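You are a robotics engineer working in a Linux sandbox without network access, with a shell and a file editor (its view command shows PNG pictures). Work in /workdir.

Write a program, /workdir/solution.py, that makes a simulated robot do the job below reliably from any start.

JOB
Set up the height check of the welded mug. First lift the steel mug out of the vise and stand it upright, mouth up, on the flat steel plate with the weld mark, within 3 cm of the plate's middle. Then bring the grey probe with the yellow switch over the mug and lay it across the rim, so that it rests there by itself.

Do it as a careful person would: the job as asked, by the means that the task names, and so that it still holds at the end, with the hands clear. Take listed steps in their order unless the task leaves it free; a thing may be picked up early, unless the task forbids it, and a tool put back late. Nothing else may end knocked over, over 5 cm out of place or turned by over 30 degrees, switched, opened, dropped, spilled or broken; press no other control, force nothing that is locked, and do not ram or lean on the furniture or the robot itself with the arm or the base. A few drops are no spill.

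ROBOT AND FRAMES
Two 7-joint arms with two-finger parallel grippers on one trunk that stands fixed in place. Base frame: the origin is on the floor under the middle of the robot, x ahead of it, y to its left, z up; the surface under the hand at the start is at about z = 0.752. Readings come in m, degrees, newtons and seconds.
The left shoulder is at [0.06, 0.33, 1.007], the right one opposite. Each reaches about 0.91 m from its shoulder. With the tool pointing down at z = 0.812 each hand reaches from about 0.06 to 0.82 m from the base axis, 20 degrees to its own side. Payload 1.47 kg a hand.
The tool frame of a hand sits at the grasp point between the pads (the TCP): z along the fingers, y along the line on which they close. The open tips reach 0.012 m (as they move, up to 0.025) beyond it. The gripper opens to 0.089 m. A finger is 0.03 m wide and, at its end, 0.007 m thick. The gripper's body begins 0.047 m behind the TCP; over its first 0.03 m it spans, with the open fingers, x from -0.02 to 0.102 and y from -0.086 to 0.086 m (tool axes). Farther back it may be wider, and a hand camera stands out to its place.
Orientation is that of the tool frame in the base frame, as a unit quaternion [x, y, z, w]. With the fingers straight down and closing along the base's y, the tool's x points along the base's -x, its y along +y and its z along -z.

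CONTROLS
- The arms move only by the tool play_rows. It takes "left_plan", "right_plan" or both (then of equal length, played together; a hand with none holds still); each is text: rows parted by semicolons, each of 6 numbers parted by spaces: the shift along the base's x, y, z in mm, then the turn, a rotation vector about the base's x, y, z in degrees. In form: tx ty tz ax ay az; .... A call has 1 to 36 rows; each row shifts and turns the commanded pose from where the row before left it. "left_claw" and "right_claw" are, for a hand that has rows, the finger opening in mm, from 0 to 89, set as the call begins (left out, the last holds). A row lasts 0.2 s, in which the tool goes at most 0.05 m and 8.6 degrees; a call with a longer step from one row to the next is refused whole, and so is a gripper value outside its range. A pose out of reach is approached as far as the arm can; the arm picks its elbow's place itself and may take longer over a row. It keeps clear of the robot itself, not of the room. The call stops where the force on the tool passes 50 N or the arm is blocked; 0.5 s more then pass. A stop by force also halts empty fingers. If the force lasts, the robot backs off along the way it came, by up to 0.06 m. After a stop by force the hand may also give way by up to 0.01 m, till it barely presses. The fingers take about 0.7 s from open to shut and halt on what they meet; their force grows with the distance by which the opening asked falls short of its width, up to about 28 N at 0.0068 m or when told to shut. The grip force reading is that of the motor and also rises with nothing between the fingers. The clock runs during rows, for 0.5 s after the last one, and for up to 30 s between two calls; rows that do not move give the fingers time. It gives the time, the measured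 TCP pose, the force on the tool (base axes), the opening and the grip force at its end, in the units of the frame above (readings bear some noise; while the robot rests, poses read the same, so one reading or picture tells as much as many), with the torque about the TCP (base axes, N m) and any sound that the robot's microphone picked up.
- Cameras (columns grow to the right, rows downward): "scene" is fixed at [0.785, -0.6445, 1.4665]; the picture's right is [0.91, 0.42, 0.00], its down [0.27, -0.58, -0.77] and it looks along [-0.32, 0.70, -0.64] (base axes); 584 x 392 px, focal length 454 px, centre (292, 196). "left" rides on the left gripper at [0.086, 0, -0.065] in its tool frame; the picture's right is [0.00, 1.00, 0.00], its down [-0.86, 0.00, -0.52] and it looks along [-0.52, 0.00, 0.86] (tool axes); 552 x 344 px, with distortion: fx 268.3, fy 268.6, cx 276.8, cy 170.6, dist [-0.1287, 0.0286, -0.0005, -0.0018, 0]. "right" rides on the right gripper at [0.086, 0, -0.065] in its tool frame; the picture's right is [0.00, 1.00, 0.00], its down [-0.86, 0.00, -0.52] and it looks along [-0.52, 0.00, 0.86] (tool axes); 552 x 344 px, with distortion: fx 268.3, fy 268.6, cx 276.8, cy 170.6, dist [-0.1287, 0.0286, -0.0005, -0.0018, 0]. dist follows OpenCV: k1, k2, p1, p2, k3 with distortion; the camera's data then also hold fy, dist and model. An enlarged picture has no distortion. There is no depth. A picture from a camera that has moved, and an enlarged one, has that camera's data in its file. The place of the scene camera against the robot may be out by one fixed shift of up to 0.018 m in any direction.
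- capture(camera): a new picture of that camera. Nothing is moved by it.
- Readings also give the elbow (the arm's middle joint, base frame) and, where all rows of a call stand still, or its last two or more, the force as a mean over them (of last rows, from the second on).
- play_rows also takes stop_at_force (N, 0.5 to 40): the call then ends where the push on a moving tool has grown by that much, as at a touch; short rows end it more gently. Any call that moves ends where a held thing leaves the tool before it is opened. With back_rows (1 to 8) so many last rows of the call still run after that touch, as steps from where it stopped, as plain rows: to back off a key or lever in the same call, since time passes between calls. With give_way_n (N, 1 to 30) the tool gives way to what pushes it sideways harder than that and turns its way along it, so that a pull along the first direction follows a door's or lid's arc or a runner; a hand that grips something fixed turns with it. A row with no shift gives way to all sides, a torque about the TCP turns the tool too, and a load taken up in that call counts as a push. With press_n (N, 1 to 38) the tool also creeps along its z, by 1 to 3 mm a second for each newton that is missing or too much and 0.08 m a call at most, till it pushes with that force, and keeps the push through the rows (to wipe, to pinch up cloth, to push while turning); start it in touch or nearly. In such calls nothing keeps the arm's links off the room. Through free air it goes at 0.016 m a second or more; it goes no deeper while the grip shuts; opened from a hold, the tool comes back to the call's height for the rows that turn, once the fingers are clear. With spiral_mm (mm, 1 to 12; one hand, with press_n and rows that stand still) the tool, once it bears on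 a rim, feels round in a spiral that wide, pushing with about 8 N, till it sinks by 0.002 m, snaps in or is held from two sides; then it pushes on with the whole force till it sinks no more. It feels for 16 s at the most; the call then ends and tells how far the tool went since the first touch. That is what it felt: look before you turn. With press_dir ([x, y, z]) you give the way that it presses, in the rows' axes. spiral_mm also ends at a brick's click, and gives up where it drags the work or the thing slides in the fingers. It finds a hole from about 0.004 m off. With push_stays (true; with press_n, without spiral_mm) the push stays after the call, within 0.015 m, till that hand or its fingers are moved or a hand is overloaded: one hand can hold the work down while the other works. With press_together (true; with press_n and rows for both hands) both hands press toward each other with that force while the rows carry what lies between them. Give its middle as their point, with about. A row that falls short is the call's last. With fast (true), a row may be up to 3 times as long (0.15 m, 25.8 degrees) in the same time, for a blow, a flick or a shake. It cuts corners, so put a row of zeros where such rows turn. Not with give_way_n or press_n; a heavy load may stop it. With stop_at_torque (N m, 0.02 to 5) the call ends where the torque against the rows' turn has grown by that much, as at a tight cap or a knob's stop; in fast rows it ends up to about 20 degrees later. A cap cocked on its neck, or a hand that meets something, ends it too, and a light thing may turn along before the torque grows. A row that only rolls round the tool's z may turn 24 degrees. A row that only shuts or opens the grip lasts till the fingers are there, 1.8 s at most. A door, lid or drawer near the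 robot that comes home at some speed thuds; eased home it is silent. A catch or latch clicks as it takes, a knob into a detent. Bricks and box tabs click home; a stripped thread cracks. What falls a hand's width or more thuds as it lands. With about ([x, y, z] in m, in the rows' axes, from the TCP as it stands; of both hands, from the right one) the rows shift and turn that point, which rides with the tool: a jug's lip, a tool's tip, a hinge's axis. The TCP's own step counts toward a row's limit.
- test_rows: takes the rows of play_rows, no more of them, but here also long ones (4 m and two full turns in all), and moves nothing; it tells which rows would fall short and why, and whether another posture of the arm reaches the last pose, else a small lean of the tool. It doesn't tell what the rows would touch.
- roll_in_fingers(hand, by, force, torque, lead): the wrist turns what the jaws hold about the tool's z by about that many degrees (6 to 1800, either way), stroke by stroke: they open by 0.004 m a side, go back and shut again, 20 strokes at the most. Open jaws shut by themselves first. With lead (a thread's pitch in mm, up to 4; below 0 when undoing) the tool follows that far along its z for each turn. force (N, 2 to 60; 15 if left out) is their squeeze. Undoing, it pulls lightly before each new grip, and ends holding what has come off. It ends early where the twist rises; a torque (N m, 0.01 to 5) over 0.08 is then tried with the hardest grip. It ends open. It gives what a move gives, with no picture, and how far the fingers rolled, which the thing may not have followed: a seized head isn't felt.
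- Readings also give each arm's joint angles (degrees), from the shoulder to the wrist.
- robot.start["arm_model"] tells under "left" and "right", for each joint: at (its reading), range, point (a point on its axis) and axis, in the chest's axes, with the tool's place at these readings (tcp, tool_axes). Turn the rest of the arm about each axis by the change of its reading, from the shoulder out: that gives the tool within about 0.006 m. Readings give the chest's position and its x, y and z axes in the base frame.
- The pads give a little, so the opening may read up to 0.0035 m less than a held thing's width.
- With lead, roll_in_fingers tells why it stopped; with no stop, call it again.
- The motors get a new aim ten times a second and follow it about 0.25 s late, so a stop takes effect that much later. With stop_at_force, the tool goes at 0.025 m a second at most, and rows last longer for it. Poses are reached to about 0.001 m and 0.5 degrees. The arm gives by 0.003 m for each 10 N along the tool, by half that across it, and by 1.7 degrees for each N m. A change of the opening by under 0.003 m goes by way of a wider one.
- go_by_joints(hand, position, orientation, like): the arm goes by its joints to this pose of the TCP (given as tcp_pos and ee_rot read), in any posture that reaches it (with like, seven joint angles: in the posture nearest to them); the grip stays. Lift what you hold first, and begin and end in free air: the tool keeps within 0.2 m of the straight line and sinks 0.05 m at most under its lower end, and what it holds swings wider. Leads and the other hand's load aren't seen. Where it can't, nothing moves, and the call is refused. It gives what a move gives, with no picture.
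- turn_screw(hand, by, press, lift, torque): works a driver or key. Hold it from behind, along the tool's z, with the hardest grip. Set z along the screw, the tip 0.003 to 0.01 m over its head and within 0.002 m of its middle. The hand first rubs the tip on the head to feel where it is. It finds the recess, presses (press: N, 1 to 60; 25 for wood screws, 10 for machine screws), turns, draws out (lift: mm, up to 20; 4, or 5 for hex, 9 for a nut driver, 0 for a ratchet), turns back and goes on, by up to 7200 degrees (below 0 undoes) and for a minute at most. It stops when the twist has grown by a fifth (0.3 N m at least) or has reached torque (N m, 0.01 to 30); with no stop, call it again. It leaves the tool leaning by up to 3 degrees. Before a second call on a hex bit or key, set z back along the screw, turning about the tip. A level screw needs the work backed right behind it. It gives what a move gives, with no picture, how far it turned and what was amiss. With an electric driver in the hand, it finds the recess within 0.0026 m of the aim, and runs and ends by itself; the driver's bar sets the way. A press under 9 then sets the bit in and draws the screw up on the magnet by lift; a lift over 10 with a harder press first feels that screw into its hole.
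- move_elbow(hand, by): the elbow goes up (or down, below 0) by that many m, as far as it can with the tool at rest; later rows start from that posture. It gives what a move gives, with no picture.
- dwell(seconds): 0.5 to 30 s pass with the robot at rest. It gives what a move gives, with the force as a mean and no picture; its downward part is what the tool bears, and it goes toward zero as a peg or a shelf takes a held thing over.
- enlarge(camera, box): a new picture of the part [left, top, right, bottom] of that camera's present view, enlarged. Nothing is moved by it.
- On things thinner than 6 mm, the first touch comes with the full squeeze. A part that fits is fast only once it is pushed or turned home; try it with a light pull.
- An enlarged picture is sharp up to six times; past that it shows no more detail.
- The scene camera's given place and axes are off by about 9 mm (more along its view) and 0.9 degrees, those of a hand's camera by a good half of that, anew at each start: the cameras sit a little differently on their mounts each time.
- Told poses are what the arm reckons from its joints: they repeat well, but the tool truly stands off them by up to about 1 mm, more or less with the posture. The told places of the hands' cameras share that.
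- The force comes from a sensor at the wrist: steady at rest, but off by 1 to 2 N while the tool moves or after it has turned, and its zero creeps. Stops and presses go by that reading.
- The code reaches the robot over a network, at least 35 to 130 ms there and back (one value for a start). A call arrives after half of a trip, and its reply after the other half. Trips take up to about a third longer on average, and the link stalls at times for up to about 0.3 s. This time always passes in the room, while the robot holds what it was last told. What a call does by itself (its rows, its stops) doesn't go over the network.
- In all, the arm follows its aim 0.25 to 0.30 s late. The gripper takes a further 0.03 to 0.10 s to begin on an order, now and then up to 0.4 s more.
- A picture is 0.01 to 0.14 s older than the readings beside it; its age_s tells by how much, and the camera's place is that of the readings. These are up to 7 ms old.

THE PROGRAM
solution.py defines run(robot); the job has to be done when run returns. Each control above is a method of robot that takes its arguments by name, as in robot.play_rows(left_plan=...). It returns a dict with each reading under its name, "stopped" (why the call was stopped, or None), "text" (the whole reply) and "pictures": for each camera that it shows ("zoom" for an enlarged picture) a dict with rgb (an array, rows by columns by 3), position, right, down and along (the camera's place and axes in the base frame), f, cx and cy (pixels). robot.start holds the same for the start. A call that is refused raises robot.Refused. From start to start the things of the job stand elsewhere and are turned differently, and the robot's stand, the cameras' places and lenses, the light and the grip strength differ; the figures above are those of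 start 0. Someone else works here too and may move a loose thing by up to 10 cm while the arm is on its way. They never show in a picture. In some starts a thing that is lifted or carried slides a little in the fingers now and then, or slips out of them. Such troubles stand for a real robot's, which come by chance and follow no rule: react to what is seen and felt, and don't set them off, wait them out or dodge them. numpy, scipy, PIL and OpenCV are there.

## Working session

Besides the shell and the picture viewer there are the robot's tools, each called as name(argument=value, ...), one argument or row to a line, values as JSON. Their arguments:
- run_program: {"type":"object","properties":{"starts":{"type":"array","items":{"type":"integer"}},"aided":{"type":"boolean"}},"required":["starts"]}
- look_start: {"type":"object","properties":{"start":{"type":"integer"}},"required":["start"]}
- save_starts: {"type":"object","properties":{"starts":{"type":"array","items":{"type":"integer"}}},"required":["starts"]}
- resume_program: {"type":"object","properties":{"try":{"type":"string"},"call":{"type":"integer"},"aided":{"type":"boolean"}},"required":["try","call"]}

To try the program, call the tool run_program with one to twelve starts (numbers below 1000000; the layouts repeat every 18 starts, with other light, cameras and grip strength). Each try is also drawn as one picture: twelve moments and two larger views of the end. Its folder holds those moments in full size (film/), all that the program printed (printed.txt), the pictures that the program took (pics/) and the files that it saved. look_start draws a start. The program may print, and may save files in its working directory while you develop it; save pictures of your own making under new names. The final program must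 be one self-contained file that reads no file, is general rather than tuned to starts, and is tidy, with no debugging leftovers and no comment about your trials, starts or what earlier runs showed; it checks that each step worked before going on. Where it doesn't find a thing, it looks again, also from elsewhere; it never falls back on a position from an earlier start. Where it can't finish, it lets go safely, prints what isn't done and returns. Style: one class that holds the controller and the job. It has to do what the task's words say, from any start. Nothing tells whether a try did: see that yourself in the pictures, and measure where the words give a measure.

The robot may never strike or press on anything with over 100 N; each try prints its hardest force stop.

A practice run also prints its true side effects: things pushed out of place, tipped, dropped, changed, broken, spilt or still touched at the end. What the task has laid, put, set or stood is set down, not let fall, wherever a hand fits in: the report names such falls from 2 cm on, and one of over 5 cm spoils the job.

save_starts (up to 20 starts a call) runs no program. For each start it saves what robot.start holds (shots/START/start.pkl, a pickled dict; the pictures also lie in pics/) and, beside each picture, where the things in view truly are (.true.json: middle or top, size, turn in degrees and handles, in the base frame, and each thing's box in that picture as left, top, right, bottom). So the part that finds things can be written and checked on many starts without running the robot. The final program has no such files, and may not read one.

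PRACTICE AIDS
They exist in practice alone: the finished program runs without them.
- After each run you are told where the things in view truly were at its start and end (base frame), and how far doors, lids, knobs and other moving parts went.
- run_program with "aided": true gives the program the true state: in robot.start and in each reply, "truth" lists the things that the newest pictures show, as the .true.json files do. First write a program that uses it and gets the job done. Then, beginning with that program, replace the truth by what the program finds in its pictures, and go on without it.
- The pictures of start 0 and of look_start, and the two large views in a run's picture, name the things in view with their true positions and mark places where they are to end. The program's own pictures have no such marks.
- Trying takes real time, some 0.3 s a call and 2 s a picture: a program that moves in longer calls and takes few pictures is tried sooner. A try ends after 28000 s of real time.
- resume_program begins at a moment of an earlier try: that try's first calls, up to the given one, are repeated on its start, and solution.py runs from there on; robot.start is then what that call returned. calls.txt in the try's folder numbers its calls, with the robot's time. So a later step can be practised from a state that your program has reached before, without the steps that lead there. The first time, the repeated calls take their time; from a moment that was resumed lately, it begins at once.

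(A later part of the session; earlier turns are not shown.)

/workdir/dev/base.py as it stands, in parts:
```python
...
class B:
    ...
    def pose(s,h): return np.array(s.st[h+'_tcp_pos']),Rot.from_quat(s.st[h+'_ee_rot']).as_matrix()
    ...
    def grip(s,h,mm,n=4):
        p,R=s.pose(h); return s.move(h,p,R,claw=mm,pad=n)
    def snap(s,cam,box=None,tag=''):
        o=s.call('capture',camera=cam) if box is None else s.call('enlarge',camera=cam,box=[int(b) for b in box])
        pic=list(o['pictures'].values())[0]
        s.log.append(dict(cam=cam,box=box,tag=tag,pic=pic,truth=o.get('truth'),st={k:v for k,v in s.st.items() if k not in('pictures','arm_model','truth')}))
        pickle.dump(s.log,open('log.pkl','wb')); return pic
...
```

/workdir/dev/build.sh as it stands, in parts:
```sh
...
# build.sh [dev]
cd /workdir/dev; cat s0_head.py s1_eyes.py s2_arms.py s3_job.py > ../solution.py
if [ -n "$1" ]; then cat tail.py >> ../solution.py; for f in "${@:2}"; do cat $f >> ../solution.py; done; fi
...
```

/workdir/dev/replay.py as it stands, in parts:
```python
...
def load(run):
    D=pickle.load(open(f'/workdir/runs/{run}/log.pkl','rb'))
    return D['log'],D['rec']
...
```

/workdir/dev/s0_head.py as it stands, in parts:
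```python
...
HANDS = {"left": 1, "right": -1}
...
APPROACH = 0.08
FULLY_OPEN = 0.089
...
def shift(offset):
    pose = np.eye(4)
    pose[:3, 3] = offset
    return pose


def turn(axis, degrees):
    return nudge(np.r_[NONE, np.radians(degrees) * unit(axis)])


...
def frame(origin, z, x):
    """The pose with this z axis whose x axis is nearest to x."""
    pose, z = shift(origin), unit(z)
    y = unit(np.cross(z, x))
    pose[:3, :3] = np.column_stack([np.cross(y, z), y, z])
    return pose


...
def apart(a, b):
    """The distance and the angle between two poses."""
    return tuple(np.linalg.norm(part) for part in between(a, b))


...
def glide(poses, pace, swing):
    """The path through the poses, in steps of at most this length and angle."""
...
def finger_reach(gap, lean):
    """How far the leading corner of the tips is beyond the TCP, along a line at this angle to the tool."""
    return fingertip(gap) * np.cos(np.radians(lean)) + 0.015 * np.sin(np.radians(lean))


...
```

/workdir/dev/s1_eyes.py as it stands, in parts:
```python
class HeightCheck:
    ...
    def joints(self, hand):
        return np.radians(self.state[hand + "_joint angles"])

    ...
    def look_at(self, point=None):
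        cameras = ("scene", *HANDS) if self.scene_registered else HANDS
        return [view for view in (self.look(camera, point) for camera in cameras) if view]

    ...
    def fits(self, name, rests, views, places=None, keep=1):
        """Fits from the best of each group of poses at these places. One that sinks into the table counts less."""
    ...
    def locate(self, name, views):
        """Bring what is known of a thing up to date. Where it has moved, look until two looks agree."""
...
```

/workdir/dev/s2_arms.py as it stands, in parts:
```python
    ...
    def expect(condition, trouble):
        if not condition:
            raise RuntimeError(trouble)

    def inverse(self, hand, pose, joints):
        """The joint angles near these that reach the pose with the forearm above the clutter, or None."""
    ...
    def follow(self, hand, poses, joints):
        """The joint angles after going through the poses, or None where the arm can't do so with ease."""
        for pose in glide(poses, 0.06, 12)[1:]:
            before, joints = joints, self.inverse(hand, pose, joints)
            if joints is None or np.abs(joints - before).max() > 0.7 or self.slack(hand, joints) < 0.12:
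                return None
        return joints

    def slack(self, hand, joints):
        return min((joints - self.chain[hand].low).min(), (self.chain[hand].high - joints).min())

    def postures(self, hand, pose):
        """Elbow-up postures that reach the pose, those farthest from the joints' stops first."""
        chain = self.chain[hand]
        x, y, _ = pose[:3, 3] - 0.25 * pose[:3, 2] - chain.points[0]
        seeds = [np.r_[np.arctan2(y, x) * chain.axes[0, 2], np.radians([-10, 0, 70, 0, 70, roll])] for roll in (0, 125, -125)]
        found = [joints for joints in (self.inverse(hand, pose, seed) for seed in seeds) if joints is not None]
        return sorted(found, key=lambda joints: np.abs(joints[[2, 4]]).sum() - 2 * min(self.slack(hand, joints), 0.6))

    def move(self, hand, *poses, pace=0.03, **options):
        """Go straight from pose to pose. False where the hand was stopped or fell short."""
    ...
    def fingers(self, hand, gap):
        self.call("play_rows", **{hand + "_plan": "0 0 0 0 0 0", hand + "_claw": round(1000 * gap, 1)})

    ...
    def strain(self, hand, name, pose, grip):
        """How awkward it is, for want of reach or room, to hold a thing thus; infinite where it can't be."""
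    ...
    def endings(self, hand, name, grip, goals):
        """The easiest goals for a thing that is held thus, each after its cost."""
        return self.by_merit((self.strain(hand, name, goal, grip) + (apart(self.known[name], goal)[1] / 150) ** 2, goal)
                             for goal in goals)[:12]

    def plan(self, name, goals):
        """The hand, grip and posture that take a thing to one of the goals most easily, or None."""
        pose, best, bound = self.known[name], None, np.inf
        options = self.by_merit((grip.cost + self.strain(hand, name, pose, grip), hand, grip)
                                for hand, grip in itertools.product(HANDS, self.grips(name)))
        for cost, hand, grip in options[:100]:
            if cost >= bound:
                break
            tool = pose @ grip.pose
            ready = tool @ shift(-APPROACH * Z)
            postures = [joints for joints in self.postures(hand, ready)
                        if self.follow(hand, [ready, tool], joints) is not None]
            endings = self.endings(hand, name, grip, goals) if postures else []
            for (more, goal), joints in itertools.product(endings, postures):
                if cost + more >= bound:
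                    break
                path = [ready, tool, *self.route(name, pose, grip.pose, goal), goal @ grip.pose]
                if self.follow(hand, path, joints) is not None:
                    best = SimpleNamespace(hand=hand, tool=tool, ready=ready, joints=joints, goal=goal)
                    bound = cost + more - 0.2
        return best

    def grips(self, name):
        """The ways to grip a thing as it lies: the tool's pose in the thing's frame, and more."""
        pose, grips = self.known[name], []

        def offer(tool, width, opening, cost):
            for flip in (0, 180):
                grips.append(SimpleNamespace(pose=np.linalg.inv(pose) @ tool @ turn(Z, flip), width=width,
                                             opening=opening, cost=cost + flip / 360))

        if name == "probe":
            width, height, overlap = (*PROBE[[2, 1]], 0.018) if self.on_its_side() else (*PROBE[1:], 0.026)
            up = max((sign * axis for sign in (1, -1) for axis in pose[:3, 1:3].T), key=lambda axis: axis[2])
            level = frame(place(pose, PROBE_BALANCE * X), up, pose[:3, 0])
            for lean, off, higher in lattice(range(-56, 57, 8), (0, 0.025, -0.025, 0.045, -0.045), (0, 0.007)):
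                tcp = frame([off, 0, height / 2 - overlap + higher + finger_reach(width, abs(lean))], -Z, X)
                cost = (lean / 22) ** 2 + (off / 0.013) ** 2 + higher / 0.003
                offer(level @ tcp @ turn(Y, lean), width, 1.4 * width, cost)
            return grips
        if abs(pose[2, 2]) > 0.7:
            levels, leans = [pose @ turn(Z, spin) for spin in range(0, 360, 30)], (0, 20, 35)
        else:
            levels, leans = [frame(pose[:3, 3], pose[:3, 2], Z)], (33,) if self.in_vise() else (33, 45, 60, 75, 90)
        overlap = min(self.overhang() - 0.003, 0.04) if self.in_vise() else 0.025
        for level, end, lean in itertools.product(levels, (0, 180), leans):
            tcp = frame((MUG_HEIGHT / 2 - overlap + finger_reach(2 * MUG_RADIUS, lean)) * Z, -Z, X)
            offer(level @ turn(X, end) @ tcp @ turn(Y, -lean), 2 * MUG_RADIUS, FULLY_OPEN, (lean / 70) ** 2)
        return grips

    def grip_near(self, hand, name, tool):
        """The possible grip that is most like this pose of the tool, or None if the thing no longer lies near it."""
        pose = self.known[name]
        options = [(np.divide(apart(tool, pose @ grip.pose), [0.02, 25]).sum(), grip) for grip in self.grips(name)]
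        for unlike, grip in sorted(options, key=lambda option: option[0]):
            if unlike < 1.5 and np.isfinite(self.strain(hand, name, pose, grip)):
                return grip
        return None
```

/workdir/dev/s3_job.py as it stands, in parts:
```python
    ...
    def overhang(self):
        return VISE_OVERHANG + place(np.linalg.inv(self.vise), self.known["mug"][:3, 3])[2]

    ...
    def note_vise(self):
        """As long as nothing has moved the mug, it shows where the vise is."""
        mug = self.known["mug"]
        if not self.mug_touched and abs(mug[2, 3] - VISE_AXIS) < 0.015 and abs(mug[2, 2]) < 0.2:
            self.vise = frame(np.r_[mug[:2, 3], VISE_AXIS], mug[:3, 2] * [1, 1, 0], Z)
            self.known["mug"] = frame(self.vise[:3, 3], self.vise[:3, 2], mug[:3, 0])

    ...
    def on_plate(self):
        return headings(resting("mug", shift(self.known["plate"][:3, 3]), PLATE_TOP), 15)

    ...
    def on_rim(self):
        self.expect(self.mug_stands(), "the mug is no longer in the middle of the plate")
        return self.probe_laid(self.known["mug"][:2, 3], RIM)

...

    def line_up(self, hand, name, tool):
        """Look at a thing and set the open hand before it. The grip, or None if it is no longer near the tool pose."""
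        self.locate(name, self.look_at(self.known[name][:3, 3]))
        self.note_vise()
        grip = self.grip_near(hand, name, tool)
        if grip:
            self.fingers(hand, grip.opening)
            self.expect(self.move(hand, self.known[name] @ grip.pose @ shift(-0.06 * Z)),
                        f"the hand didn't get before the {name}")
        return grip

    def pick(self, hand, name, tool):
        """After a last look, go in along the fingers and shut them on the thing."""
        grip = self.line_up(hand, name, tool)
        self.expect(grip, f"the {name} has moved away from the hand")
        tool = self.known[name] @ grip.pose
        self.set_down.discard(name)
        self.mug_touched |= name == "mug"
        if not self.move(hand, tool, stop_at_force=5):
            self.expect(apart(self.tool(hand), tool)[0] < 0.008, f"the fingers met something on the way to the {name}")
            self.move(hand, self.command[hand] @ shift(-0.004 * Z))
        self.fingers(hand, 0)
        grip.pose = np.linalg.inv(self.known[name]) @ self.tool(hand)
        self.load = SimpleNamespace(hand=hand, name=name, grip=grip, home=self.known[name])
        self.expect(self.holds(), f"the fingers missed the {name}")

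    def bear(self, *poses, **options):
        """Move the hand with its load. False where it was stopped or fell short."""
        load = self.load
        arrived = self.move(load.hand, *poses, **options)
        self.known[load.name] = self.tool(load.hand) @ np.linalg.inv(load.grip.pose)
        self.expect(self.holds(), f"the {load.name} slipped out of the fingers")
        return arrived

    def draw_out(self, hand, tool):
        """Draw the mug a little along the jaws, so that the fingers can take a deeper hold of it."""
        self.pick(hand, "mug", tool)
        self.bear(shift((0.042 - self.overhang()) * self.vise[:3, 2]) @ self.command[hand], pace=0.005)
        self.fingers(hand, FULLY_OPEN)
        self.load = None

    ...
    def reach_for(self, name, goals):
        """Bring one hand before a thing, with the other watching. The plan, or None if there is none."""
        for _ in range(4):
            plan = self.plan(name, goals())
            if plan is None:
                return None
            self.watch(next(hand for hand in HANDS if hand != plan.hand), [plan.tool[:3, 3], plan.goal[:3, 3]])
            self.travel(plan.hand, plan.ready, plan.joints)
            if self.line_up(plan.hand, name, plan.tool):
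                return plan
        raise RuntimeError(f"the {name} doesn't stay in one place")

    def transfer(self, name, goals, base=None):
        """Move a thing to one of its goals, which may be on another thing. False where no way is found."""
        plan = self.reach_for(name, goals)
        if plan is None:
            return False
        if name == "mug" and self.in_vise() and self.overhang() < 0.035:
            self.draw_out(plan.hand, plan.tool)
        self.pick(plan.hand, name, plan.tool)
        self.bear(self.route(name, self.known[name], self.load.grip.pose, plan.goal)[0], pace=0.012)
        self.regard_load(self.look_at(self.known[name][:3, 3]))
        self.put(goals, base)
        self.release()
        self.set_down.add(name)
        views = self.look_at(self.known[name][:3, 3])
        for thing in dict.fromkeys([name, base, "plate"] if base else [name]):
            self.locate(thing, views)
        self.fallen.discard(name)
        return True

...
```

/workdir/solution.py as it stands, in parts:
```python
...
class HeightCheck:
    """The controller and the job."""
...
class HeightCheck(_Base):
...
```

```bash
cd /workdir; grep -n 'mug\|LETGO\|PLAN' runs/019_start1/long.txt | sed -n 1,75p | cut -c1-200
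```

```text
1:[0 0s/0] LETGO
10:[10 12s/87] FIT seek mug 5 48/0.23@0 21/0.09@49 20/0.13@112 20/0.12@102 19/0.12@52 err [0, 0, -1] tilt 90 90
11:[13 12s/98] FIT mug 3 44/0.31@0 44/0.31@0 13/0.10@82 7/0.06@76 4/0.03@31 err [1, -1, 0] tilt 90 90
12:[13 12s/98]    -> mug [1, 2, -1]
16:[16 12s/108] PLAN mug ('right', 'z', [0.84, 0.0, -0.54], 'x', [0.54, 0.0, 0.84], [26.0, 24.0, -2.0, 112.0, -118.0, 22.0, 134.0], 'turn 102', 'at', [0.0, -0.0, 62.0])
19:[21 40s/118] FIT mug 3 39/0.33@0 39/0.33@0 9/0.09@121 6/0.09@112 4/0.04@100 err [1, 1, -1] tilt 90 90
20:[21 40s/118]    -> mug [1, 2, -1]
23:[26 43s/124] FIT mug 3 36/0.32@0 36/0.32@0 9/0.09@119 5/0.05@82 3/0.02@30 err [1, -1, -1] tilt 90 90
24:[26 43s/124]    -> mug [1, 1, -1]
31:[35 53s/139] FIT mug 3 28/0.28@0 27/0.27@0 7/0.11@53 6/0.08@131 5/0.04@33 err [1, 1, -1] tilt 91 90
32:[35 53s/139]    -> mug [1, 2, -1]
38:[43 63s/154] FIT held mug 3 25/0.26@0 24/0.25@0 err [0, 2, -1] tilt 93 90
45:[48 71s/164] LETGO
53:[63 75s/185] FIT mug 3 30/0.23@0 30/0.23@0 29/0.22@0 21/0.21@2 20/0.21@2 err [-16, -5, 19] tilt 93 90
54:[63 75s/185]    -> mug [1, 3, 2]
57:[66 75s/190] PLAN mug ('right', 'z', [-0.22, 0.45, -0.87], 'x', [-0.37, 0.78, 0.5], [11.0, 50.0, 3.0, 65.0, 28.0, 74.0, -112.0], 'turn 90', 'at', [0.0, 0.0, 52.0])
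60:[71 88s/200] FIT mug 3 28/0.27@0 28/0.28@0 20/0.20@1 19/0.19@1 18/0.20@3 err [-19, -7, 19] tilt 92 90
61:[71 88s/201]    -> mug [0, 2, 0]
64:[76 91s/206] FIT mug 3 27/0.26@0 27/0.26@0 26/0.27@0 21/0.24@1 20/0.23@1 err [0, 2, 1] tilt 91 90
65:[76 91s/206]    -> mug [0, 2, -1]
71:[84 101s/222] FIT held mug 3 27/0.25@0 26/0.25@0 err [0, 3, 0] tilt 90 90
72:[84 101s/222] LETGO
84:[103 116s/256] FIT mug 3 36/0.25@0 36/0.27@1 36/0.25@0 36/0.27@1 35/0.26@1 err [-16, -4, 18] tilt 92 90
85:[103 116s/256]    -> mug [0, 4, 0]
88:[105 116s/259] PLAN mug ('right', 'z', [-0.21, 0.46, -0.87], 'x', [-0.36, 0.79, 0.5], [11.0, 49.0, 3.0, 67.0, 28.0, 73.0, -112.0], 'turn 90', 'at', [0.0, 0.0, 52.0])
91:[110 125s/267] FIT mug 3 30/0.29@0 29/0.28@0 18/0.20@3 18/0.22@4 18/0.21@5 err [-17, -5, 18] tilt 91 90
92:[110 125s/267]    -> mug [0, 3, 0]
95:[115 129s/273] FIT mug 3 29/0.28@0 28/0.28@0 28/0.28@0 23/0.25@1 22/0.25@1 err [0, 3, 2] tilt 91 90
96:[115 129s/273]    -> mug [0, 3, -1]
102:[123 139s/287] FIT held mug 3 28/0.26@0 28/0.26@0 err [0, 3, -1] tilt 90 90
103:[123 139s/287] LETGO
115:[142 154s/324] FIT mug 3 36/0.25@0 36/0.25@0 36/0.25@0 34/0.26@1 34/0.26@1 err [-17, -6, 18] tilt 92 90
116:[142 154s/324]    -> mug [0, 3, 0]
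119:[144 154s/329] PLAN mug ('right', 'z', [-0.11, 0.23, -0.97], 'x', [-0.41, 0.87, 0.26], [17.0, 45.0, 4.0, 70.0, 13.0, 67.0, -101.0], 'turn 91', 'at', [0.0, 0.0, 49.0])
122:[149 164s/340] FIT mug 3 24/0.24@0 24/0.24@0 24/0.24@0 22/0.20@1 22/0.20@2 err [-18, -6, 18] tilt 91 90
123:[149 164s/340]    -> mug [0, 2, -1]
126:[154 168s/350] FIT mug 3 23/0.23@0 23/0.23@0 23/0.23@0 22/0.23@0 22/0.21@1 err [1, 1, -2] tilt 91 90
127:[154 168s/350]    -> mug [0, 2, -1]
133:[162 178s/373] FIT held mug 3 24/0.26@0 23/0.26@0 err [0, 3, -2] tilt 90 90
134:[162 178s/373] LETGO
146:[181 193s/419] FIT mug 3 33/0.25@0 33/0.25@0 32/0.24@0 32/0.24@0 30/0.23@1 err [1, 1, 0] tilt 91 90
147:[181 193s/419]    -> mug [1, 1, 0]
150:[183 193s/424] PLAN mug ('left', 'z', [0.35, -0.76, -0.54], 'x', [0.23, -0.5, 0.84], [16.0, 22.0, -5.0, 125.0, 100.0, 45.0, -140.0], 'turn 151', 'at', [-0.0, 0.0, 54.0])
154:[189 211s/448] FIT mug 3 31/0.23@0 31/0.23@0 30/0.23@0 30/0.23@0 28/0.19@2 err [0, -1, 3] tilt 90 90
155:[189 211s/449]    -> mug [2, 1, 0]
158:[194 215s/458] FIT mug 3 34/0.26@0 34/0.26@0 34/0.26@0 34/0.25@0 32/0.22@1 err [-15, -7, 20] tilt 91 90
159:[194 215s/458]    -> mug [2, 1, 0]
165:[202 226s/477] FIT held mug 3 30/0.25@0 30/0.25@0 err [1, 1, 2] tilt 83 82
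167:[206 233s/496] FIT held mug 3 35/0.28@0 35/0.27@0 err [2, 0, 1] tilt 3 4
172:[211 239s/516] FIT held mug 3 24/0.19@0 23/0.18@0 err [2, 0, 1] tilt 0 0
177:[216 243s/524] FIT mug 3 52/0.32@0 52/0.32@0 51/0.31@0 34/0.29@1 14/0.11@33 err [11, 16, -2] tilt 2 0
178:[216 243s/524]    -> mug [2, 0, 0]
181:[216 243s/525] PLAN probe ('left', 'z', [0.41, 0.0, -0.91], 'x', [0.91, 0.0, 0.41], [32.0, 39.0, -11.0, 90.0, -6.0, 30.0, 30.0], 'turn 0', 'at', [8.0, -0.0, 17.0])
196:[232 268s/556] LETGO
204:[247 272s/579] FIT mug 3 39/0.34@0 39/0.34@0 15/0.16@27 9/0.09@33 7/0.06@34 err [2, 2, 0] tilt 0 0
205:[247 272s/579]    -> mug [0, 1, 0]
208:[250 272s/583] PLAN probe None
209:[250 272s/583] PLAN probe None
210:[250 272s/583] LETGO
215:[262 272s/600] FIT mug 3 39/0.34@0 38/0.33@0 15/0.16@28 9/0.09@32 8/0.06@34 err [10, 18, 0] tilt 1 0
216:[262 272s/600]    -> mug [1, 1, 0]
219:[265 272s/603] PLAN probe None
220:[265 272s/604] PLAN probe None
221:[265 272s/604] LETGO
226:[277 272s/621] FIT mug 3 39/0.34@0 38/0.33@0 15/0.15@27 9/0.09@33 8/0.07@35 err [1, 1, 0] tilt 1 0
227:[277 272s/621]    -> mug [1, 1, 0]
230:[280 272s/624] PLAN probe None
231:[280 272s/624] PLAN probe None
232:[280 272s/624] LETGO
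237:[292 272s/641] FIT mug 3 38/0.33@0 38/0.33@0 14/0.15@29 8/0.08@33 7/0.06@35 err [10, 18, 0] tilt 1 0
238:[292 272s/641]    -> mug [1, 1, 0]
241:[295 272s/644] PLAN probe None
242:[295 272s/644] PLAN probe None
243:[295 272s/644] LETGO
248:[307 272s/661] FIT mug 3 39/0.34@0 39/0.34@0 15/0.15@27 9/0.09@33 7/0.06@35 err [1, 1, 0] tilt 1 0
```

```bash
cd /workdir/dev; cat t11.py; sed -n 57,72p ../runs/019_start1/long.txt | cut -c1-220
```

```text
from replay import *
run,n,h=sys.argv[1],int(sys.argv[2]),sys.argv[3]
L,rec=load(run)
j,V,r=at(run,n,3)
j0=HeightCheck(SimpleNamespace(Refused=OSError,start=fat(L[0][2]))); j0.true_cameras(list(j0.first_views.values())); j.bare=j0.bare
def last(name):
    x=[q for q in rec if q[0]<=n and q[1].split()[-1]==name and not q[1].startswith('seek')][-1]; return x[2][0][0]
j.known={k:last(k) for k in('plate','mug','probe')}
j.known['mug']=levelled('mug',j.known['mug']); j.set_down={'mug'}
j.command[h]=j.tool(h); grip=SimpleNamespace(pose=np.linalg.inv(j.known['probe'])@j.tool(h),opening=0.056)
print('grip',grip.pose[:3,3],'tips',place(grip.pose,hand_solids(0.056)[:2])[...,2].max(axis=1))
O=j.endings(h,'probe',grip,j.on_rim())
P=j.forward(h,j.joints(h))[1]; print(len(O),'stretch',np.linalg.norm(P[5]-P[1]))
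for c,g in O[:5]:
    route=j.route('probe',j.known['probe'],grip.pose,g); q=j.joints(h); why='ok'
    for i,p in enumerate(glide([j.command[h],*route,g@grip.pose],0.06,12)[1:]):
        b,q=q,j.inverse(h,p,q)
        if q is None: why='ik %d %s'%(i,np.degrees(b).round()); break
        if np.abs(q-b).max()>0.7: why='jump %d'%i; break
        if j.slack(h,q)<0.12: why='slack %d %s'%(i,np.degrees(q).round()); break
    print('%.1f'%c,why)
[66 75s/190] PLAN mug ('right', 'z', [-0.22, 0.45, -0.87], 'x', [-0.37, 0.78, 0.5], [11.0, 50.0, 3.0, 65.0, 28.0, 74.0, -112.0], 'turn 90', 'at', [0.0, 0.0, 52.0])
[67 86s/194] go_b right {} [0.621, -0.0977, 1.0317] F [-0.6, 0.3, -0.3] gap 0.0888 q [10, 32, 2, 66, 28, 90, -106] 
[68 88s/197] play right {} [0.6689, -0.0787, 0.8561] F [-0.6, 0.0, 0.2] gap 0.0888 q [10, 50, 4, 64, 27, 74, -112] 
[71 88s/200] FIT mug 3 28/0.27@0 28/0.28@0 20/0.20@1 19/0.19@1 18/0.20@3 err [-19, -7, 19] tilt 92 90
[71 88s/201]    -> mug [0, 2, 0]
[72 90s/202] play right {'right_claw': 89.0} [0.6682, -0.0786, 0.8557] F [-0.6, 0.1, -0.5] gap 0.0888 q [10, 50, 4, 65, 27, 74, -112] 
[73 91s/203] play right {} [0.6616, -0.0715, 0.838] F [-0.3, 0.1, -0.6] gap 0.0888 q [11, 50, 4, 68, 28, 71, -112] 
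[76 91s/206] FIT mug 3 27/0.26@0 27/0.26@0 26/0.27@0 21/0.24@1 20/0.23@1 err [0, 2, 1] tilt 91 90
[76 91s/206]    -> mug [0, 2, -1]
[77 93s/208] play right {'right_claw': 89.0} [0.6617, -0.0715, 0.8379] F [-0.3, 0.1, -0.5] gap 0.0888 q [11, 50, 4, 68, 28, 71, -112] 
[78 94s/209] play right {} [0.6617, -0.0715, 0.8379] F [-0.2, 0.1, -0.4] gap 0.0888 q [11, 50, 4, 68, 28, 71, -112] 
[79 97s/211] play right {'stop_at_force': 5} [0.6487, -0.0439, 0.7861] F [-0.2, 0.1, 0.2] gap 0.0888 q [14, 53, 4, 72, 30, 64, -114] 
[80 99s/214] play right {'right_claw': 0} [0.6488, -0.0441, 0.7861] F [-0.4, 0.0, 0.7] gap 0.0696 q [14, 53, 4, 72, 30, 64, -114] 
[81 101s/217] play right {} [0.6493, -0.0446, 0.8914] F [-0.2, 0.1, -1.8] gap 0.0696 q [13, 45, 4, 68, 28, 74, -108] 
[84 101s/222] FIT held mug 3 27/0.25@0 26/0.25@0 err [0, 3, 0] tilt 90 90
[84 101s/222] LETGO
```

```bash
cd /workdir/dev; cat > snap.py <<'E'
# snap.py run n1 n2 ... : replays the run with its own solution and pickles the job's state just before call n+1
import sys,pickle,cv2,os,numpy as np,copy
run=sys.argv[1]; Ns=sorted(map(int,sys.argv[2:]))
L=pickle.load(open(f'/workdir/runs/{run}/log.pkl','rb'))['log']
def fat(r):
    r=dict(r)
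    if r.get('pictures'): r['pictures']={k:{**p,'rgb':cv2.imdecode(p['rgb'],1)} for k,p in r['pictures'].items()}
    return r
os.makedirs('/tmp/snap',exist_ok=True); os.chdir('/tmp/snap')
G={'__name__':'sol'}; exec(open(f'/workdir/runs/{run}/solution.py').read(),G)
KEYS='state command mounts grid scene_registered bare known vise mug_touched load set_down fallen setbacks'.split()
class Rb:
    Refused=type('Refused',(Exception,),{}); start=fat(L[0][2]); i=0
    def __getattr__(s,name):
        def f(**k):
            if s.i in Ns:
                d={a:getattr(job,a) for a in KEYS}; d['state']={a:b for a,b in d['state'].items() if a!='pictures'}
                pickle.dump(d,open(f'/tmp/snap/{run}_{s.i}.pkl','wb')); print('saved',s.i)
            s.i+=1
            if s.i>Ns[-1] or L[s.i][0]!=name: print('end at',s.i,name,L[s.i][0]); sys.stdout.flush(); os._exit(0)
            return fat(L[s.i][2])
        return f
job=G['HeightCheck'](Rb()); job.run()
E
cat >> replay.py <<'E'
def thaw(run,n):
    L,rec=load(run); j=HeightCheck(SimpleNamespace(Refused=OSError,start=fat(L[0][2])))
    vars(j).update(pickle.load(open(f'/tmp/snap/{run}_{n}.pkl','rb'))); return j
E
(timeout 560 python snap.py 019_start1 78 84 162 250 > /tmp/s1.txt 2>&1 &) ; timeout 560 python snap.py 019_start15 76 82; sleep 120; cat /tmp/s1.txt
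```

```text
DROP mug 8
Setback: the mug slipped out of the fingers.
saved 76
Setback: no way was found to carry the mug to its place.
saved 82
end at 83 play_rows play_rows
DROP mug 1
Setback: the mug slipped out of the fingers.
saved 78
Setback: no way was found to carry the mug to its place.
saved 84
Setback: no way was found to carry the mug to its place.
Setback: no way was found to carry the mug to its place.
saved 162
Setback: the probe slipped out of the fingers.
Setback: no way was found to take the next step.
saved 250
end at 251 capture capture
```

```bash
cd /workdir/dev; cat > t21.py <<'E'
from replay import *
for run,n in (('019_start1',84),('019_start1',162),('019_start15',82)):
    j=thaw(run,n); h,name,grip=j.load.hand,j.load.name,j.load.grip
    print(run,n,h,'grip',grip.pose[:3,3],'handle dir',j.known['mug'][:3,0],'plate',j.known['plate'][:3,3])
    goals=j.on_plate()
    print(np.array([j.strain(h,name,g,grip) for g in goals]))
    O=j.endings(h,name,grip,goals)
    for c,g in O[:12]:
        route=j.route(name,j.known[name],grip.pose,g); q=j.joints(h); why='ok'
        for i,p in enumerate(glide([j.command[h],*route,g@grip.pose],0.06,12)[1:]):
            b,q=q,j.inverse(h,p,q)
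            if q is None: why='ik %d %s'%(i,np.degrees(b).round()); break
            if np.abs(q-b).max()>0.7: why='jump %d %s %s'%(i,np.degrees(b).round(),np.degrees(q).round()); break
            if j.slack(h,q)<0.12: why='slack %d %s'%(i,np.degrees(q).round()); break
        print('%.1f'%c,why)
E
python t21.py
```

```text
019_start1 84 right grip [-0.001  0.    -0.054] handle dir [0.906 0.421 0.04 ] plate [ 0.516 -0.06   0.758]
[inf inf inf inf inf inf inf inf inf inf inf inf inf inf inf inf inf inf inf inf inf inf inf inf]
019_start1 162 right grip [-0.001 -0.002 -0.052] handle dir [0.903 0.427 0.044] plate [ 0.516 -0.06   0.758]
[inf inf inf inf inf inf inf inf inf inf inf inf inf inf inf inf inf inf inf inf inf inf inf inf]
019_start15 82 right grip [-0.001 -0.    -0.053] handle dir [ 0.899  0.147 -0.412] plate [ 0.472 -0.095  0.758]
[inf inf inf inf inf inf inf inf inf inf inf inf inf inf inf inf inf inf inf inf inf inf inf inf]
```

```bash
cd /workdir/dev; cat > t22.py <<'E'
from replay import *
for run in sys.argv[1:]:
    L,rec=load(run)
    for n,name,F,m,T in rec:
        if name=='mug' and abs(F[0][0][2,2])<0.7:
            t=T['mug']; print(run,n,'axis',F[0][0][:3,2],'pts',['%.0f%s'%(f[1],'+' if f[0][:3,2]@F[0][0][:3,2]>0 else '-') for f in F[:6]],'truth yaw',t['yaw'])
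E
python t22.py 019_start1 019_start15
```

```text
019_start1 13 axis [-1.    -0.004 -0.008] pts ['44+', '44+', '13+', '7+', '4+', '3-'] truth yaw 90.0
019_start1 21 axis [-1.     0.001 -0.004] pts ['39+', '39+', '9+', '6-', '4+', '3+'] truth yaw 90.0
019_start1 26 axis [-1.     0.003 -0.007] pts ['36+', '36+', '9+', '5+', '3+', '2+'] truth yaw 90.0
019_start1 35 axis [-1.     0.006 -0.013] pts ['28+', '27+', '7+', '6+', '5-', '2+'] truth yaw 90.0
019_start1 63 axis [ 0.414 -0.909 -0.054] pts ['30+', '30+', '29+', '21-', '20-', '20-'] truth yaw 24.0
019_start1 71 axis [-0.425  0.905 -0.027] pts ['28+', '28+', '20-', '19-', '18-', '10-'] truth yaw 24.0
019_start1 76 axis [-0.418  0.908 -0.018] pts ['27+', '27+', '26+', '21-', '20-', '10-'] truth yaw 24.0
019_start1 103 axis [ 0.412 -0.911 -0.033] pts ['36+', '36-', '36+', '36-', '35-', '8-'] truth yaw 24.0
019_start1 110 axis [-0.41   0.912 -0.015] pts ['30+', '29+', '18-', '18-', '18-', '8+'] truth yaw 24.0
019_start1 115 axis [-0.419  0.908 -0.017] pts ['29+', '28+', '28+', '23-', '22-', '8-'] truth yaw 24.0
019_start1 142 axis [ 0.423 -0.906 -0.029] pts ['36+', '36+', '36+', '34-', '34-', '34-'] truth yaw 25.0
019_start1 149 axis [-0.425  0.905 -0.023] pts ['24+', '24+', '24+', '22-', '22-', '21-'] truth yaw 25.0
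019_start1 154 axis [-0.43   0.903 -0.016] pts ['23+', '23+', '23+', '22+', '22-', '22-'] truth yaw 25.0
019_start1 181 axis [-0.421  0.907 -0.017] pts ['33+', '33+', '32+', '32+', '30-', '30-'] truth yaw 25.0
019_start1 189 axis [-0.428  0.904 -0.002] pts ['31+', '31+', '30+', '30+', '28-', '28-'] truth yaw 25.0
019_start1 194 axis [-0.427  0.904 -0.012] pts ['34+', '34+', '34+', '34+', '32-', '31-'] truth yaw 25.0
019_start15 13 axis [-1.    -0.009 -0.001] pts ['39+', '39+', '13+', '12+', '6+', '3+'] truth yaw 90.0
019_start15 22 axis [-1.     0.     0.001] pts ['36+', '36+', '8+', '6+', '3+', '1+'] truth yaw 90.0
019_start15 27 axis [-1.     0.005 -0.003] pts ['34+', '34+', '7-', '4+', '2-', '2+'] truth yaw 90.0
019_start15 36 axis [-1.    -0.005 -0.01 ] pts ['23+', '23+', '5+', '5-', '4+', '-0+'] truth yaw 90.0
019_start15 62 axis [ 0.225 -0.967  0.119] pts ['19+', '19+', '18+', '18-', '17-', '17-'] truth yaw 10.0
019_start15 69 axis [-0.216  0.966 -0.139] pts ['38+', '37+', '31-', '30-', '30-', '7+'] truth yaw 10.0
019_start15 74 axis [-0.222  0.966 -0.135] pts ['38+', '38+', '37+', '28-', '27-', '6+'] truth yaw 10.0
019_start15 101 axis [-0.219  0.966 -0.136] pts ['39+', '39+', '37+', '30-', '29-', '7+'] truth yaw 10.0
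019_start15 108 axis [-0.228  0.962 -0.146] pts ['39+', '39+', '38+', '32-', '30-', '4+'] truth yaw 10.0
019_start15 113 axis [-0.228  0.963 -0.142] pts ['40+', '39+', '38+', '31-', '31-', '6+'] truth yaw 10.0
```

```bash
cd /workdir/dev; python - <<'E'
import re
p='s2_arms.py'; s=open(p).read()
s=s.replace('''        pose, best, bound = self.known[name], None, np.inf
''','''        pose, best, bound, ends = self.known[name], None, np.inf, goals()
''')
s=s.replace("endings = self.endings(hand, name, grip, goals) if postures else []","endings = self.endings(hand, name, grip, ends) if postures else []")
s=s.replace('''                    best = SimpleNamespace(hand=hand, tool=tool, ready=ready, joints=joints, goal=goal)
''','''                    best = SimpleNamespace(hand=hand, name=name, goals=goals, goal=goal, tool=tool, ready=ready,
                                           joints=joints)
''')
a=s.index('    def grip_near')
s=s[:a]+'''    def grip_near(self, plan):
        """The possible grip that is most like the planned one, or None if the thing now lies otherwise."""
        hand, name, pose = plan.hand, plan.name, self.known[plan.name]
        options = [(np.divide(apart(plan.tool, pose @ grip.pose), [0.02, 25]).sum(), grip) for grip in self.grips(name)]
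        for unlike, grip in sorted(options, key=lambda option: option[0]):
            if (unlike < 1.5 and np.isfinite(self.strain(hand, name, pose, grip))
                    and self.endings(hand, name, grip, plan.goals())):
                return grip
        return None

'''
open(p,'w').write(s)
p='s3_job.py'; s=open(p).read()
a=s.index('    def line_up'); b=s.index('        tool = self.known[name] @ grip.pose\n')
s=s[:a]+'''    def line_up(self, plan):
        """Look at the thing and set the open hand before it. The grip, or None if the plan no longer fits."""
        hand, name = plan.hand, plan.name
        self.locate(name, self.look_at(self.known[name][:3, 3]))
        self.note_vise()
        grip = self.grip_near(plan)
        if grip:
            self.fingers(hand, grip.opening)
            self.expect(self.move(hand, self.known[name] @ grip.pose @ shift(-0.06 * Z)),
                        f"the hand didn't get before the {name}")
        return grip

    def pick(self, plan):
        """After a last look, go in along the fingers and shut them on the thing."""
        hand, name, grip = plan.hand, plan.name, self.line_up(plan)
        self.expect(grip, f"the {name} has moved away from the hand")
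'''+s[b:]
s=s.replace('''    def draw_out(self, hand, tool):''','''    def draw_out(self, plan):''')
s=s.replace('''        self.pick(hand, "mug", tool)
        self.bear(shift((0.042 - self.overhang()) * self.vise[:3, 2]) @ self.command[hand], pace=0.005)
        self.fingers(hand, FULLY_OPEN)''','''        self.pick(plan)
        self.bear(shift((0.042 - self.overhang()) * self.vise[:3, 2]) @ self.command[plan.hand], pace=0.005)
        self.fingers(plan.hand, FULLY_OPEN)''')
s=s.replace("plan = self.plan(name, goals())","plan = self.plan(name, goals)")
s=s.replace("if self.line_up(plan.hand, name, plan.tool):","if self.line_up(plan):")
s=s.replace("self.draw_out(plan.hand, plan.tool)","self.draw_out(plan)").replace("self.pick(plan.hand, name, plan.tool)","self.pick(plan)")
open(p,'w').write(s)
E
cat t19.py; cat t12.py
cat > t23.py <<'E'
from replay import *
j=thaw('019_start1',250); name='probe'; pose=j.known[name]; print(pose, j.vise, j.known['pendant'][:3,3], j.known['plate'][:3,3])
for h in HANDS:
    for g in j.grips(name):
        c=j.strain(h,name,pose,g)
        if np.isfinite(c):
            tool=pose@g.pose; ready=tool@shift(-APPROACH*Z)
            P=j.postures(h,ready); P2=[q for q in P if j.follow(h,[ready,tool],q) is not None]
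            why=''
            if P2:
                r=j.route(name,pose,g.pose,j.on_rim()[0]); why='lift '+str(j.follow(h,[ready,tool,r[0]],P2[0]) is not None)
            print(h,'%.1f %.1f'%(g.cost,c),tool[:3,3],tool[:3,2],len(P),len(P2),why,len(j.endings(h,name,g,j.on_rim())))
E
python t23.py
```

```text
# random fallen probes: is there a plan?
from off import *
rng=np.random.default_rng(int(sys.argv[1])); res=[]
for s in map(int,sys.argv[2:]):
    j,V,T=start(s); j.true_cameras(V); G=truth0(T)
    G['pendant']=shift(T['laser height probe']['centre'])@turn(Z,T['laser height probe']['yaw'])@shift([.010,.318,-.015])@turn(Z,-142)@shift([.004,.101,0])
    j.known=dict(G); j.note_vise(); j.known['mug']=j.plan('mug',j.on_plate()).goal; j.set_down.add('mug'); k=0
    while k<25:
        kind=rng.choice(['flat','side','down'])
        R={'flat':np.eye(4),'side':turn(X,rng.choice([-90,90])),'down':turn(Y,9)@turn(X,180)}[kind]
        P=resting('probe',shift(np.r_[rng.normal(0,0.05,2),0])@shift(G['probe'][:3,3])@turn(Z,T['laser height probe']['yaw']+rng.normal(0,30))@R)
        pts=place(P,lattice(np.linspace(-.0675,.08,16),[-.02,.02],[-.015,.015]))
        gap=min(spacing(place(np.linalg.inv(w),pts),sol) for w,S in j.obstacles('probe',None) for sol in S if w is not j.known['plate'])
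        if gap<=0: continue
        k+=1; j.known['probe']=P; t=time.time(); how='NONE'
        for nm,g in (('tip',j.probe_tipped),('rim',j.on_rim),('aside',j.probe_aside))[kind!='side':]:
            p=j.plan('probe',g())
            if p: how=nm; break
        res.append((kind,how))
        if how=='NONE' or time.time()-t>15: print(s,kind,how,P[:2,3],'gap %.0f'%(1000*gap),'%.1fs'%(time.time()-t),flush=True)
import collections; print(sorted(collections.Counter((str(a),b) for a,b in res).items()))
# plan offline from the truth, all layouts
from off import *
for s in map(int,sys.argv[1:]):
    j,V,T=start(s); j.true_cameras(V); G=truth0(T)
    G['pendant']=shift(T['laser height probe']['centre'])@turn(Z,T['laser height probe']['yaw'])@shift([.010,.318,-.015])@turn(Z,-142)@shift([.004,.101,0])
    j.known=dict(G); j.note_vise(); out=[]
    for name in('mug','probe'):
        t=time.time(); p=j.plan(name,j.on_plate() if name=='mug' else j.on_rim())
        out.append('%s %.1fs '%(name,time.time()-t)+('none' if not p else '%s z%s x%s at %s turn %.0f'%(p.hand,p.tool[:3,2].round(1),p.tool[:3,0].round(1),(1000*place(np.linalg.inv(j.known[name]),p.tool[:3,3])).round(),apart(j.known[name],p.goal)[1])))
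        j.known[name]=p.goal; j.set_down.add(name)
    print(s,' | '.join(out),flush=True)
[[ 0.748  0.659 -0.082  0.779]
 [ 0.656 -0.752 -0.059  0.03 ]
 [-0.101 -0.01  -0.995  0.773]
 [ 0.     0.     0.     1.   ]] [[ 0.     0.002 -1.     0.787]
 [ 0.     1.     0.002 -0.09 ]
 [ 1.    -0.    -0.     0.837]
 [ 0.     0.     0.     1.   ]] [0.816 0.307 0.752] [ 0.517 -0.061  0.758]
```

View /workdir/runs/019_start1/film.png

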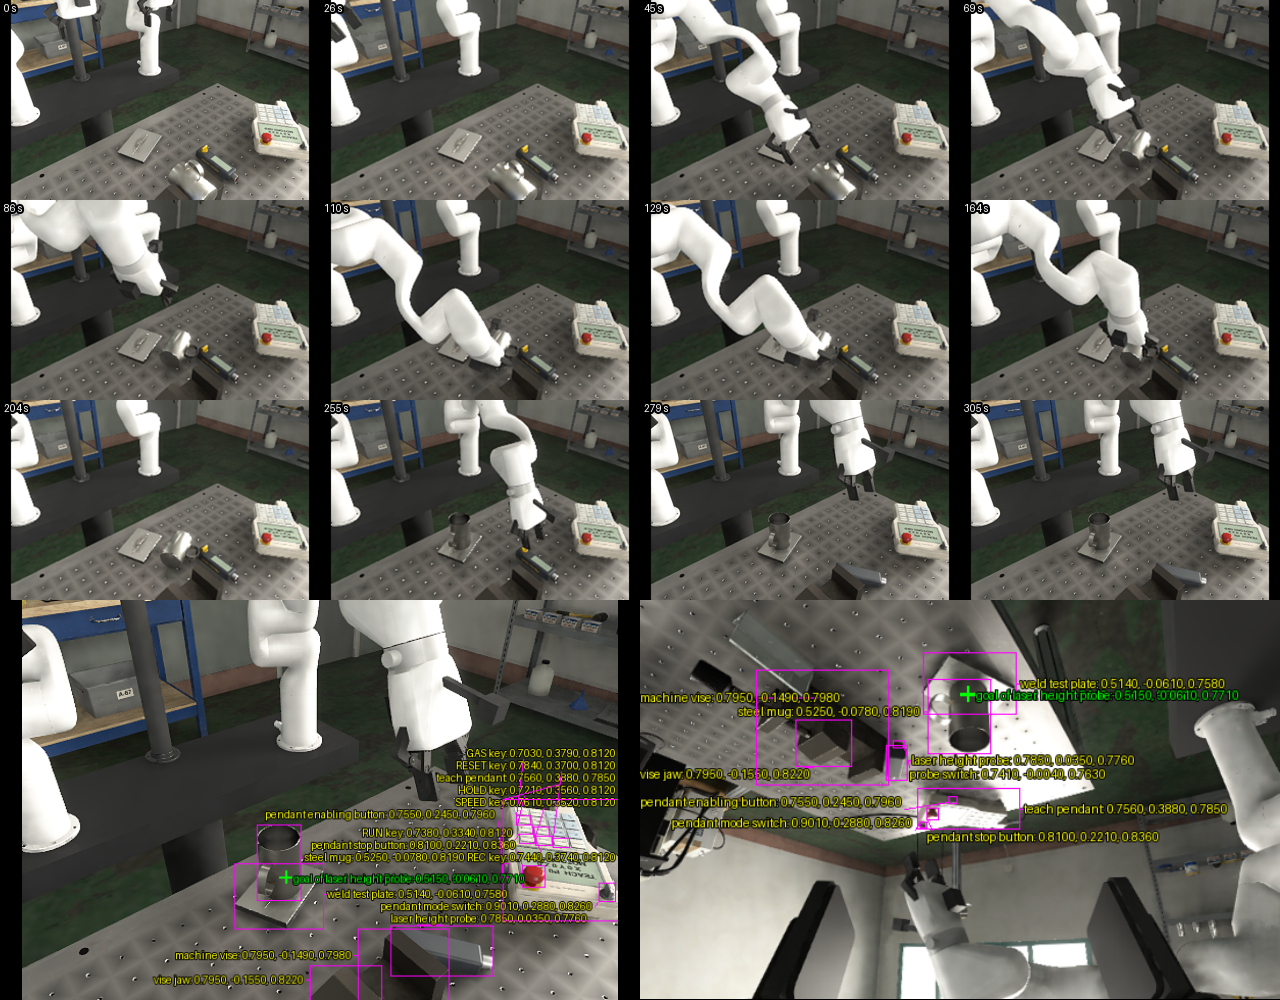

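```bash
cd /workdir; grep -n 'probe\|LETGO\|play' runs/019_start13/long.txt | sed -n '/left_claw.: 0}.*gap 0.03/,$p' | head -32 | cut -c1-230
```

```text
133:[151 179s/389] play left {'left_claw': 0} [0.7688, 0.0903, 0.8028] F [0.0, 0.2, 0.3] gap 0.03 q [19, 49, 0, 86, -6, 13, 9] 
134:[152 182s/394] play left {} [0.769, 0.0901, 0.9082] F [0.1, 0.4, -1.5] gap 0.03 q [18, 39, 1, 85, -6, 24, 8] 
135:[155 182s/399] FIT held probe 3 52/0.28@0 52/0.28@0 err [0, 1, 0] tilt 90 90
136:[156 187s/409] play left {} [0.5759, 0.0594, 0.9064] F [-0.3, 0.1, -1.1] gap 0.03 q [-51, 47, 80, 129, 50, 1, -41] 
137:[159 187s/414] FIT held probe 3 69/0.29@0 68/0.29@0 err [0, 1, 1] tilt 39 38
138:[160 188s/417] play left {} [0.5757, 0.0588, 0.9059] F [-0.1, 0.1, -1.2] gap 0.03 q [-51, 46, 80, 129, 50, 3, -40] 
139:[161 192s/422] play left {'stop_at_force': 3} [0.5758, 0.0584, 0.8341] F [0.0, 0.2, -0.2] gap 0.0 q [-47, 61, 75, 128, 46, -6, -48] stopped in row 4 (left hand): the held thing left the tool; the comman
140:[161 192s/422] LETGO
141:[162 193s/423] play left {'left_claw': np.float64(42.0)} [0.5756, 0.0581, 0.8351] F [-0.1, 0.3, -0.4] gap 0.042 q [-47, 61, 75, 128, 46, -6, -48] 
142:[163 195s/425] play left {} [0.5495, 0.1222, 0.8761] F [0.2, 0.1, -0.2] gap 0.042 q [-64, 50, 82, 137, 47, 4, -45] 
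143:[164 196s/427] play left {} [0.5321, 0.1606, 0.9026] F [0.1, 0.3, -0.2] gap 0.042 q [-77, 44, 88, 141, 46, 13, -42] 
144:[165 198s/429] play left {} [0.5329, 0.1609, 1.0329] F [0.1, -0.2, -0.6] gap 0.042 q [-101, 32, 114, 136, 42, 30, -23] 
147:[173 198s/444] FIT probe 3 75/0.27@0 75/0.27@0 64/0.20@2 62/0.19@2 60/0.19@0 err [1, 0, -1] tilt 169 171
148:[173 198s/444]    -> probe [1, 0, -1]
153:[177 198s/453] PLAN probe ('right', 'z', [-0.14, 0.14, -0.98], 'x', [0.98, -0.09, -0.15], [20.0, 25.0, 4.0, 101.0, 10.0, 59.0, 24.0], 'turn 41', 'at', [8.0, -0.0, -13.0])
156:[180 212s/467] play right {} [0.5506, -0.0761, 0.8677] F [0.9, -0.4, 0.2] gap 0.0888 q [20, 25, 4, 101, 10, 59, 24] 
157:[183 212s/477] FIT probe 3 38/0.15@0 37/0.14@0 37/0.14@0 30/0.15@1 29/0.15@1 err [-4, -4, 4] tilt 172 171
158:[183 212s/477]    -> probe None
159:[186 212s/494] FIT seek probe 3 57/0.22@0 48/0.17@2 48/0.16@3 40/0.20@4 38/0.14@6 err [1, 1, 1] tilt 171 171
160:[189 212s/504] FIT probe 3 75/0.29@0 75/0.29@0 75/0.29@0 59/0.20@1 59/0.20@1 err [1, 1, 0] tilt 172 171
161:[189 212s/504]    -> probe [1, 1, 0]
162:[192 212s/512] FIT probe 3 76/0.29@0 76/0.29@0 75/0.29@0 60/0.20@1 60/0.20@1 err [1, 1, -1] tilt 171 171
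163:[192 212s/512]    -> probe [1, 1, -1]
164:[192 212s/513] PLAN probe ('right', 'z', [-0.01, -0.03, -1.0], 'x', [0.99, 0.1, -0.01], [29.0, 30.0, 5.0, 92.0, -4.0, 59.0, 29.0], 'turn 40', 'at', [8.0, -0.0, -15.0])
165:[193 233s/517] play right {} [0.5499, -0.0772, 1.0316] F [0.6, -0.1, -0.1] gap 0.0888 q [19, 18, 4, 82, 9, 84, 28] 
167:[195 236s/520] play right {} [0.5582, -0.0107, 0.8693] F [0.7, -0.1, -0.1] gap 0.0888 q [28, 30, 6, 92, -5, 59, 30] 
168:[198 236s/525] FIT probe 3 69/0.31@0 68/0.31@0 68/0.31@0 52/0.22@2 51/0.22@2 err [1, 1, 1] tilt 170 171
169:[198 236s/525]    -> probe [1, 1, 1]
170:[199 241s/528] play right {'right_claw': np.float64(56.0)} [0.5582, -0.0108, 0.8693] F [0.6, -0.5, 0.2] gap 0.056 q [28, 30, 6, 92, -5, 59, 30] 
171:[200 242s/529] play right {} [0.5588, -0.0161, 0.8524] F [-0.3, 0.0, 0.7] gap 0.056 q [25, 29, 7, 97, -1, 53, 27] 
172:[203 242s/534] FIT probe 3 64/0.31@0 63/0.30@1 62/0.30@1 51/0.23@3 49/0.22@6 err [1, 1, 2] tilt 168 171
173:[203 242s/534]    -> probe [1, 1, 2]
```

```bash
cd /workdir/dev; python - <<'E'
p='s2_arms.py'; s=open(p).read()
old=s[s.index("            for lean, off, higher in lattice"):s.index("            return grips\n")]
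new='''            holds = [(0, 0), (0, 0.007), (14, 0.007), (-14, 0.007)]
            for lean, off, (tilt, higher) in itertools.product(range(-56, 57, 8), (0, 0.025, -0.025, 0.045, -0.045), holds):
                tcp = frame([off, 0, height / 2 - overlap + higher + finger_reach(width, abs(lean))], -Z, X)
                cost = (lean / 22) ** 2 + (off / 0.013) ** 2 + higher / 0.003 + (tilt / 5) ** 2
                offer(level @ turn(X, tilt) @ tcp @ turn(Y, lean), width, 1.4 * width, cost)
'''
s=s.replace(old,new); open(p,'w').write(s)
E
python t23.py
```

```text
[[ 0.748  0.659 -0.082  0.779]
 [ 0.656 -0.752 -0.059  0.03 ]
 [-0.101 -0.01  -0.995  0.773]
 [ 0.     0.     0.     1.   ]] [[ 0.     0.002 -1.     0.787]
 [ 0.     1.     0.002 -0.09 ]
 [ 1.    -0.    -0.     0.837]
 [ 0.     0.     0.     1.   ]] [0.816 0.307 0.752] [ 0.517 -0.061  0.758]
left 14.4 5.9 [0.765 0.024 0.797] [ 0.282 -0.049 -0.958] 2 2 lift False 12
left 14.9 5.9 [0.765 0.024 0.797] [ 0.282 -0.049 -0.958] 2 2 lift False 12
left 11.4 5.5 [0.783 0.041 0.796] [ 0.377  0.049 -0.925] 2 2 lift False 12
left 11.9 5.9 [0.783 0.041 0.796] [ 0.377  0.049 -0.925] 2 2 lift False 12
left 15.1 5.7 [0.765 0.024 0.798] [ 0.377  0.049 -0.925] 2 2 lift False 12
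left 15.6 5.7 [0.765 0.024 0.798] [ 0.377  0.049 -0.925] 2 2 lift False 12
left 16.0 4.9 [0.802 0.057 0.793] [ 0.464  0.145 -0.874] 2 2 lift False 12
left 16.5 5.9 [0.802 0.057 0.793] [ 0.464  0.145 -0.874] 2 2 lift False 12
left 16.0 6.7 [0.765 0.025 0.798] [ 0.464  0.145 -0.874] 2 2 lift True 12
left 16.5 6.7 [0.765 0.025 0.798] [ 0.464  0.145 -0.874] 2 2 lift True 12
left 17.2 5.6 [0.802 0.057 0.793] [ 0.541  0.239 -0.806] 2 2 lift False 12
left 17.7 7.0 [0.802 0.057 0.793] [ 0.541  0.239 -0.806] 2 2 lift True 12
left 18.6 7.1 [0.802 0.057 0.792] [ 0.609  0.328 -0.722] 2 2 lift True 12
left 26.9 5.1 [0.817 0.07  0.79 ] [ 0.609  0.328 -0.722] 2 1 lift False 12
right 16.0 6.3 [0.765 0.025 0.798] [ 0.464  0.145 -0.874] 3 3 lift True 12
right 16.5 6.3 [0.765 0.025 0.798] [ 0.464  0.145 -0.874] 2 0  12
right 18.6 6.9 [0.802 0.057 0.792] [ 0.609  0.328 -0.722] 3 3 lift True 12
```

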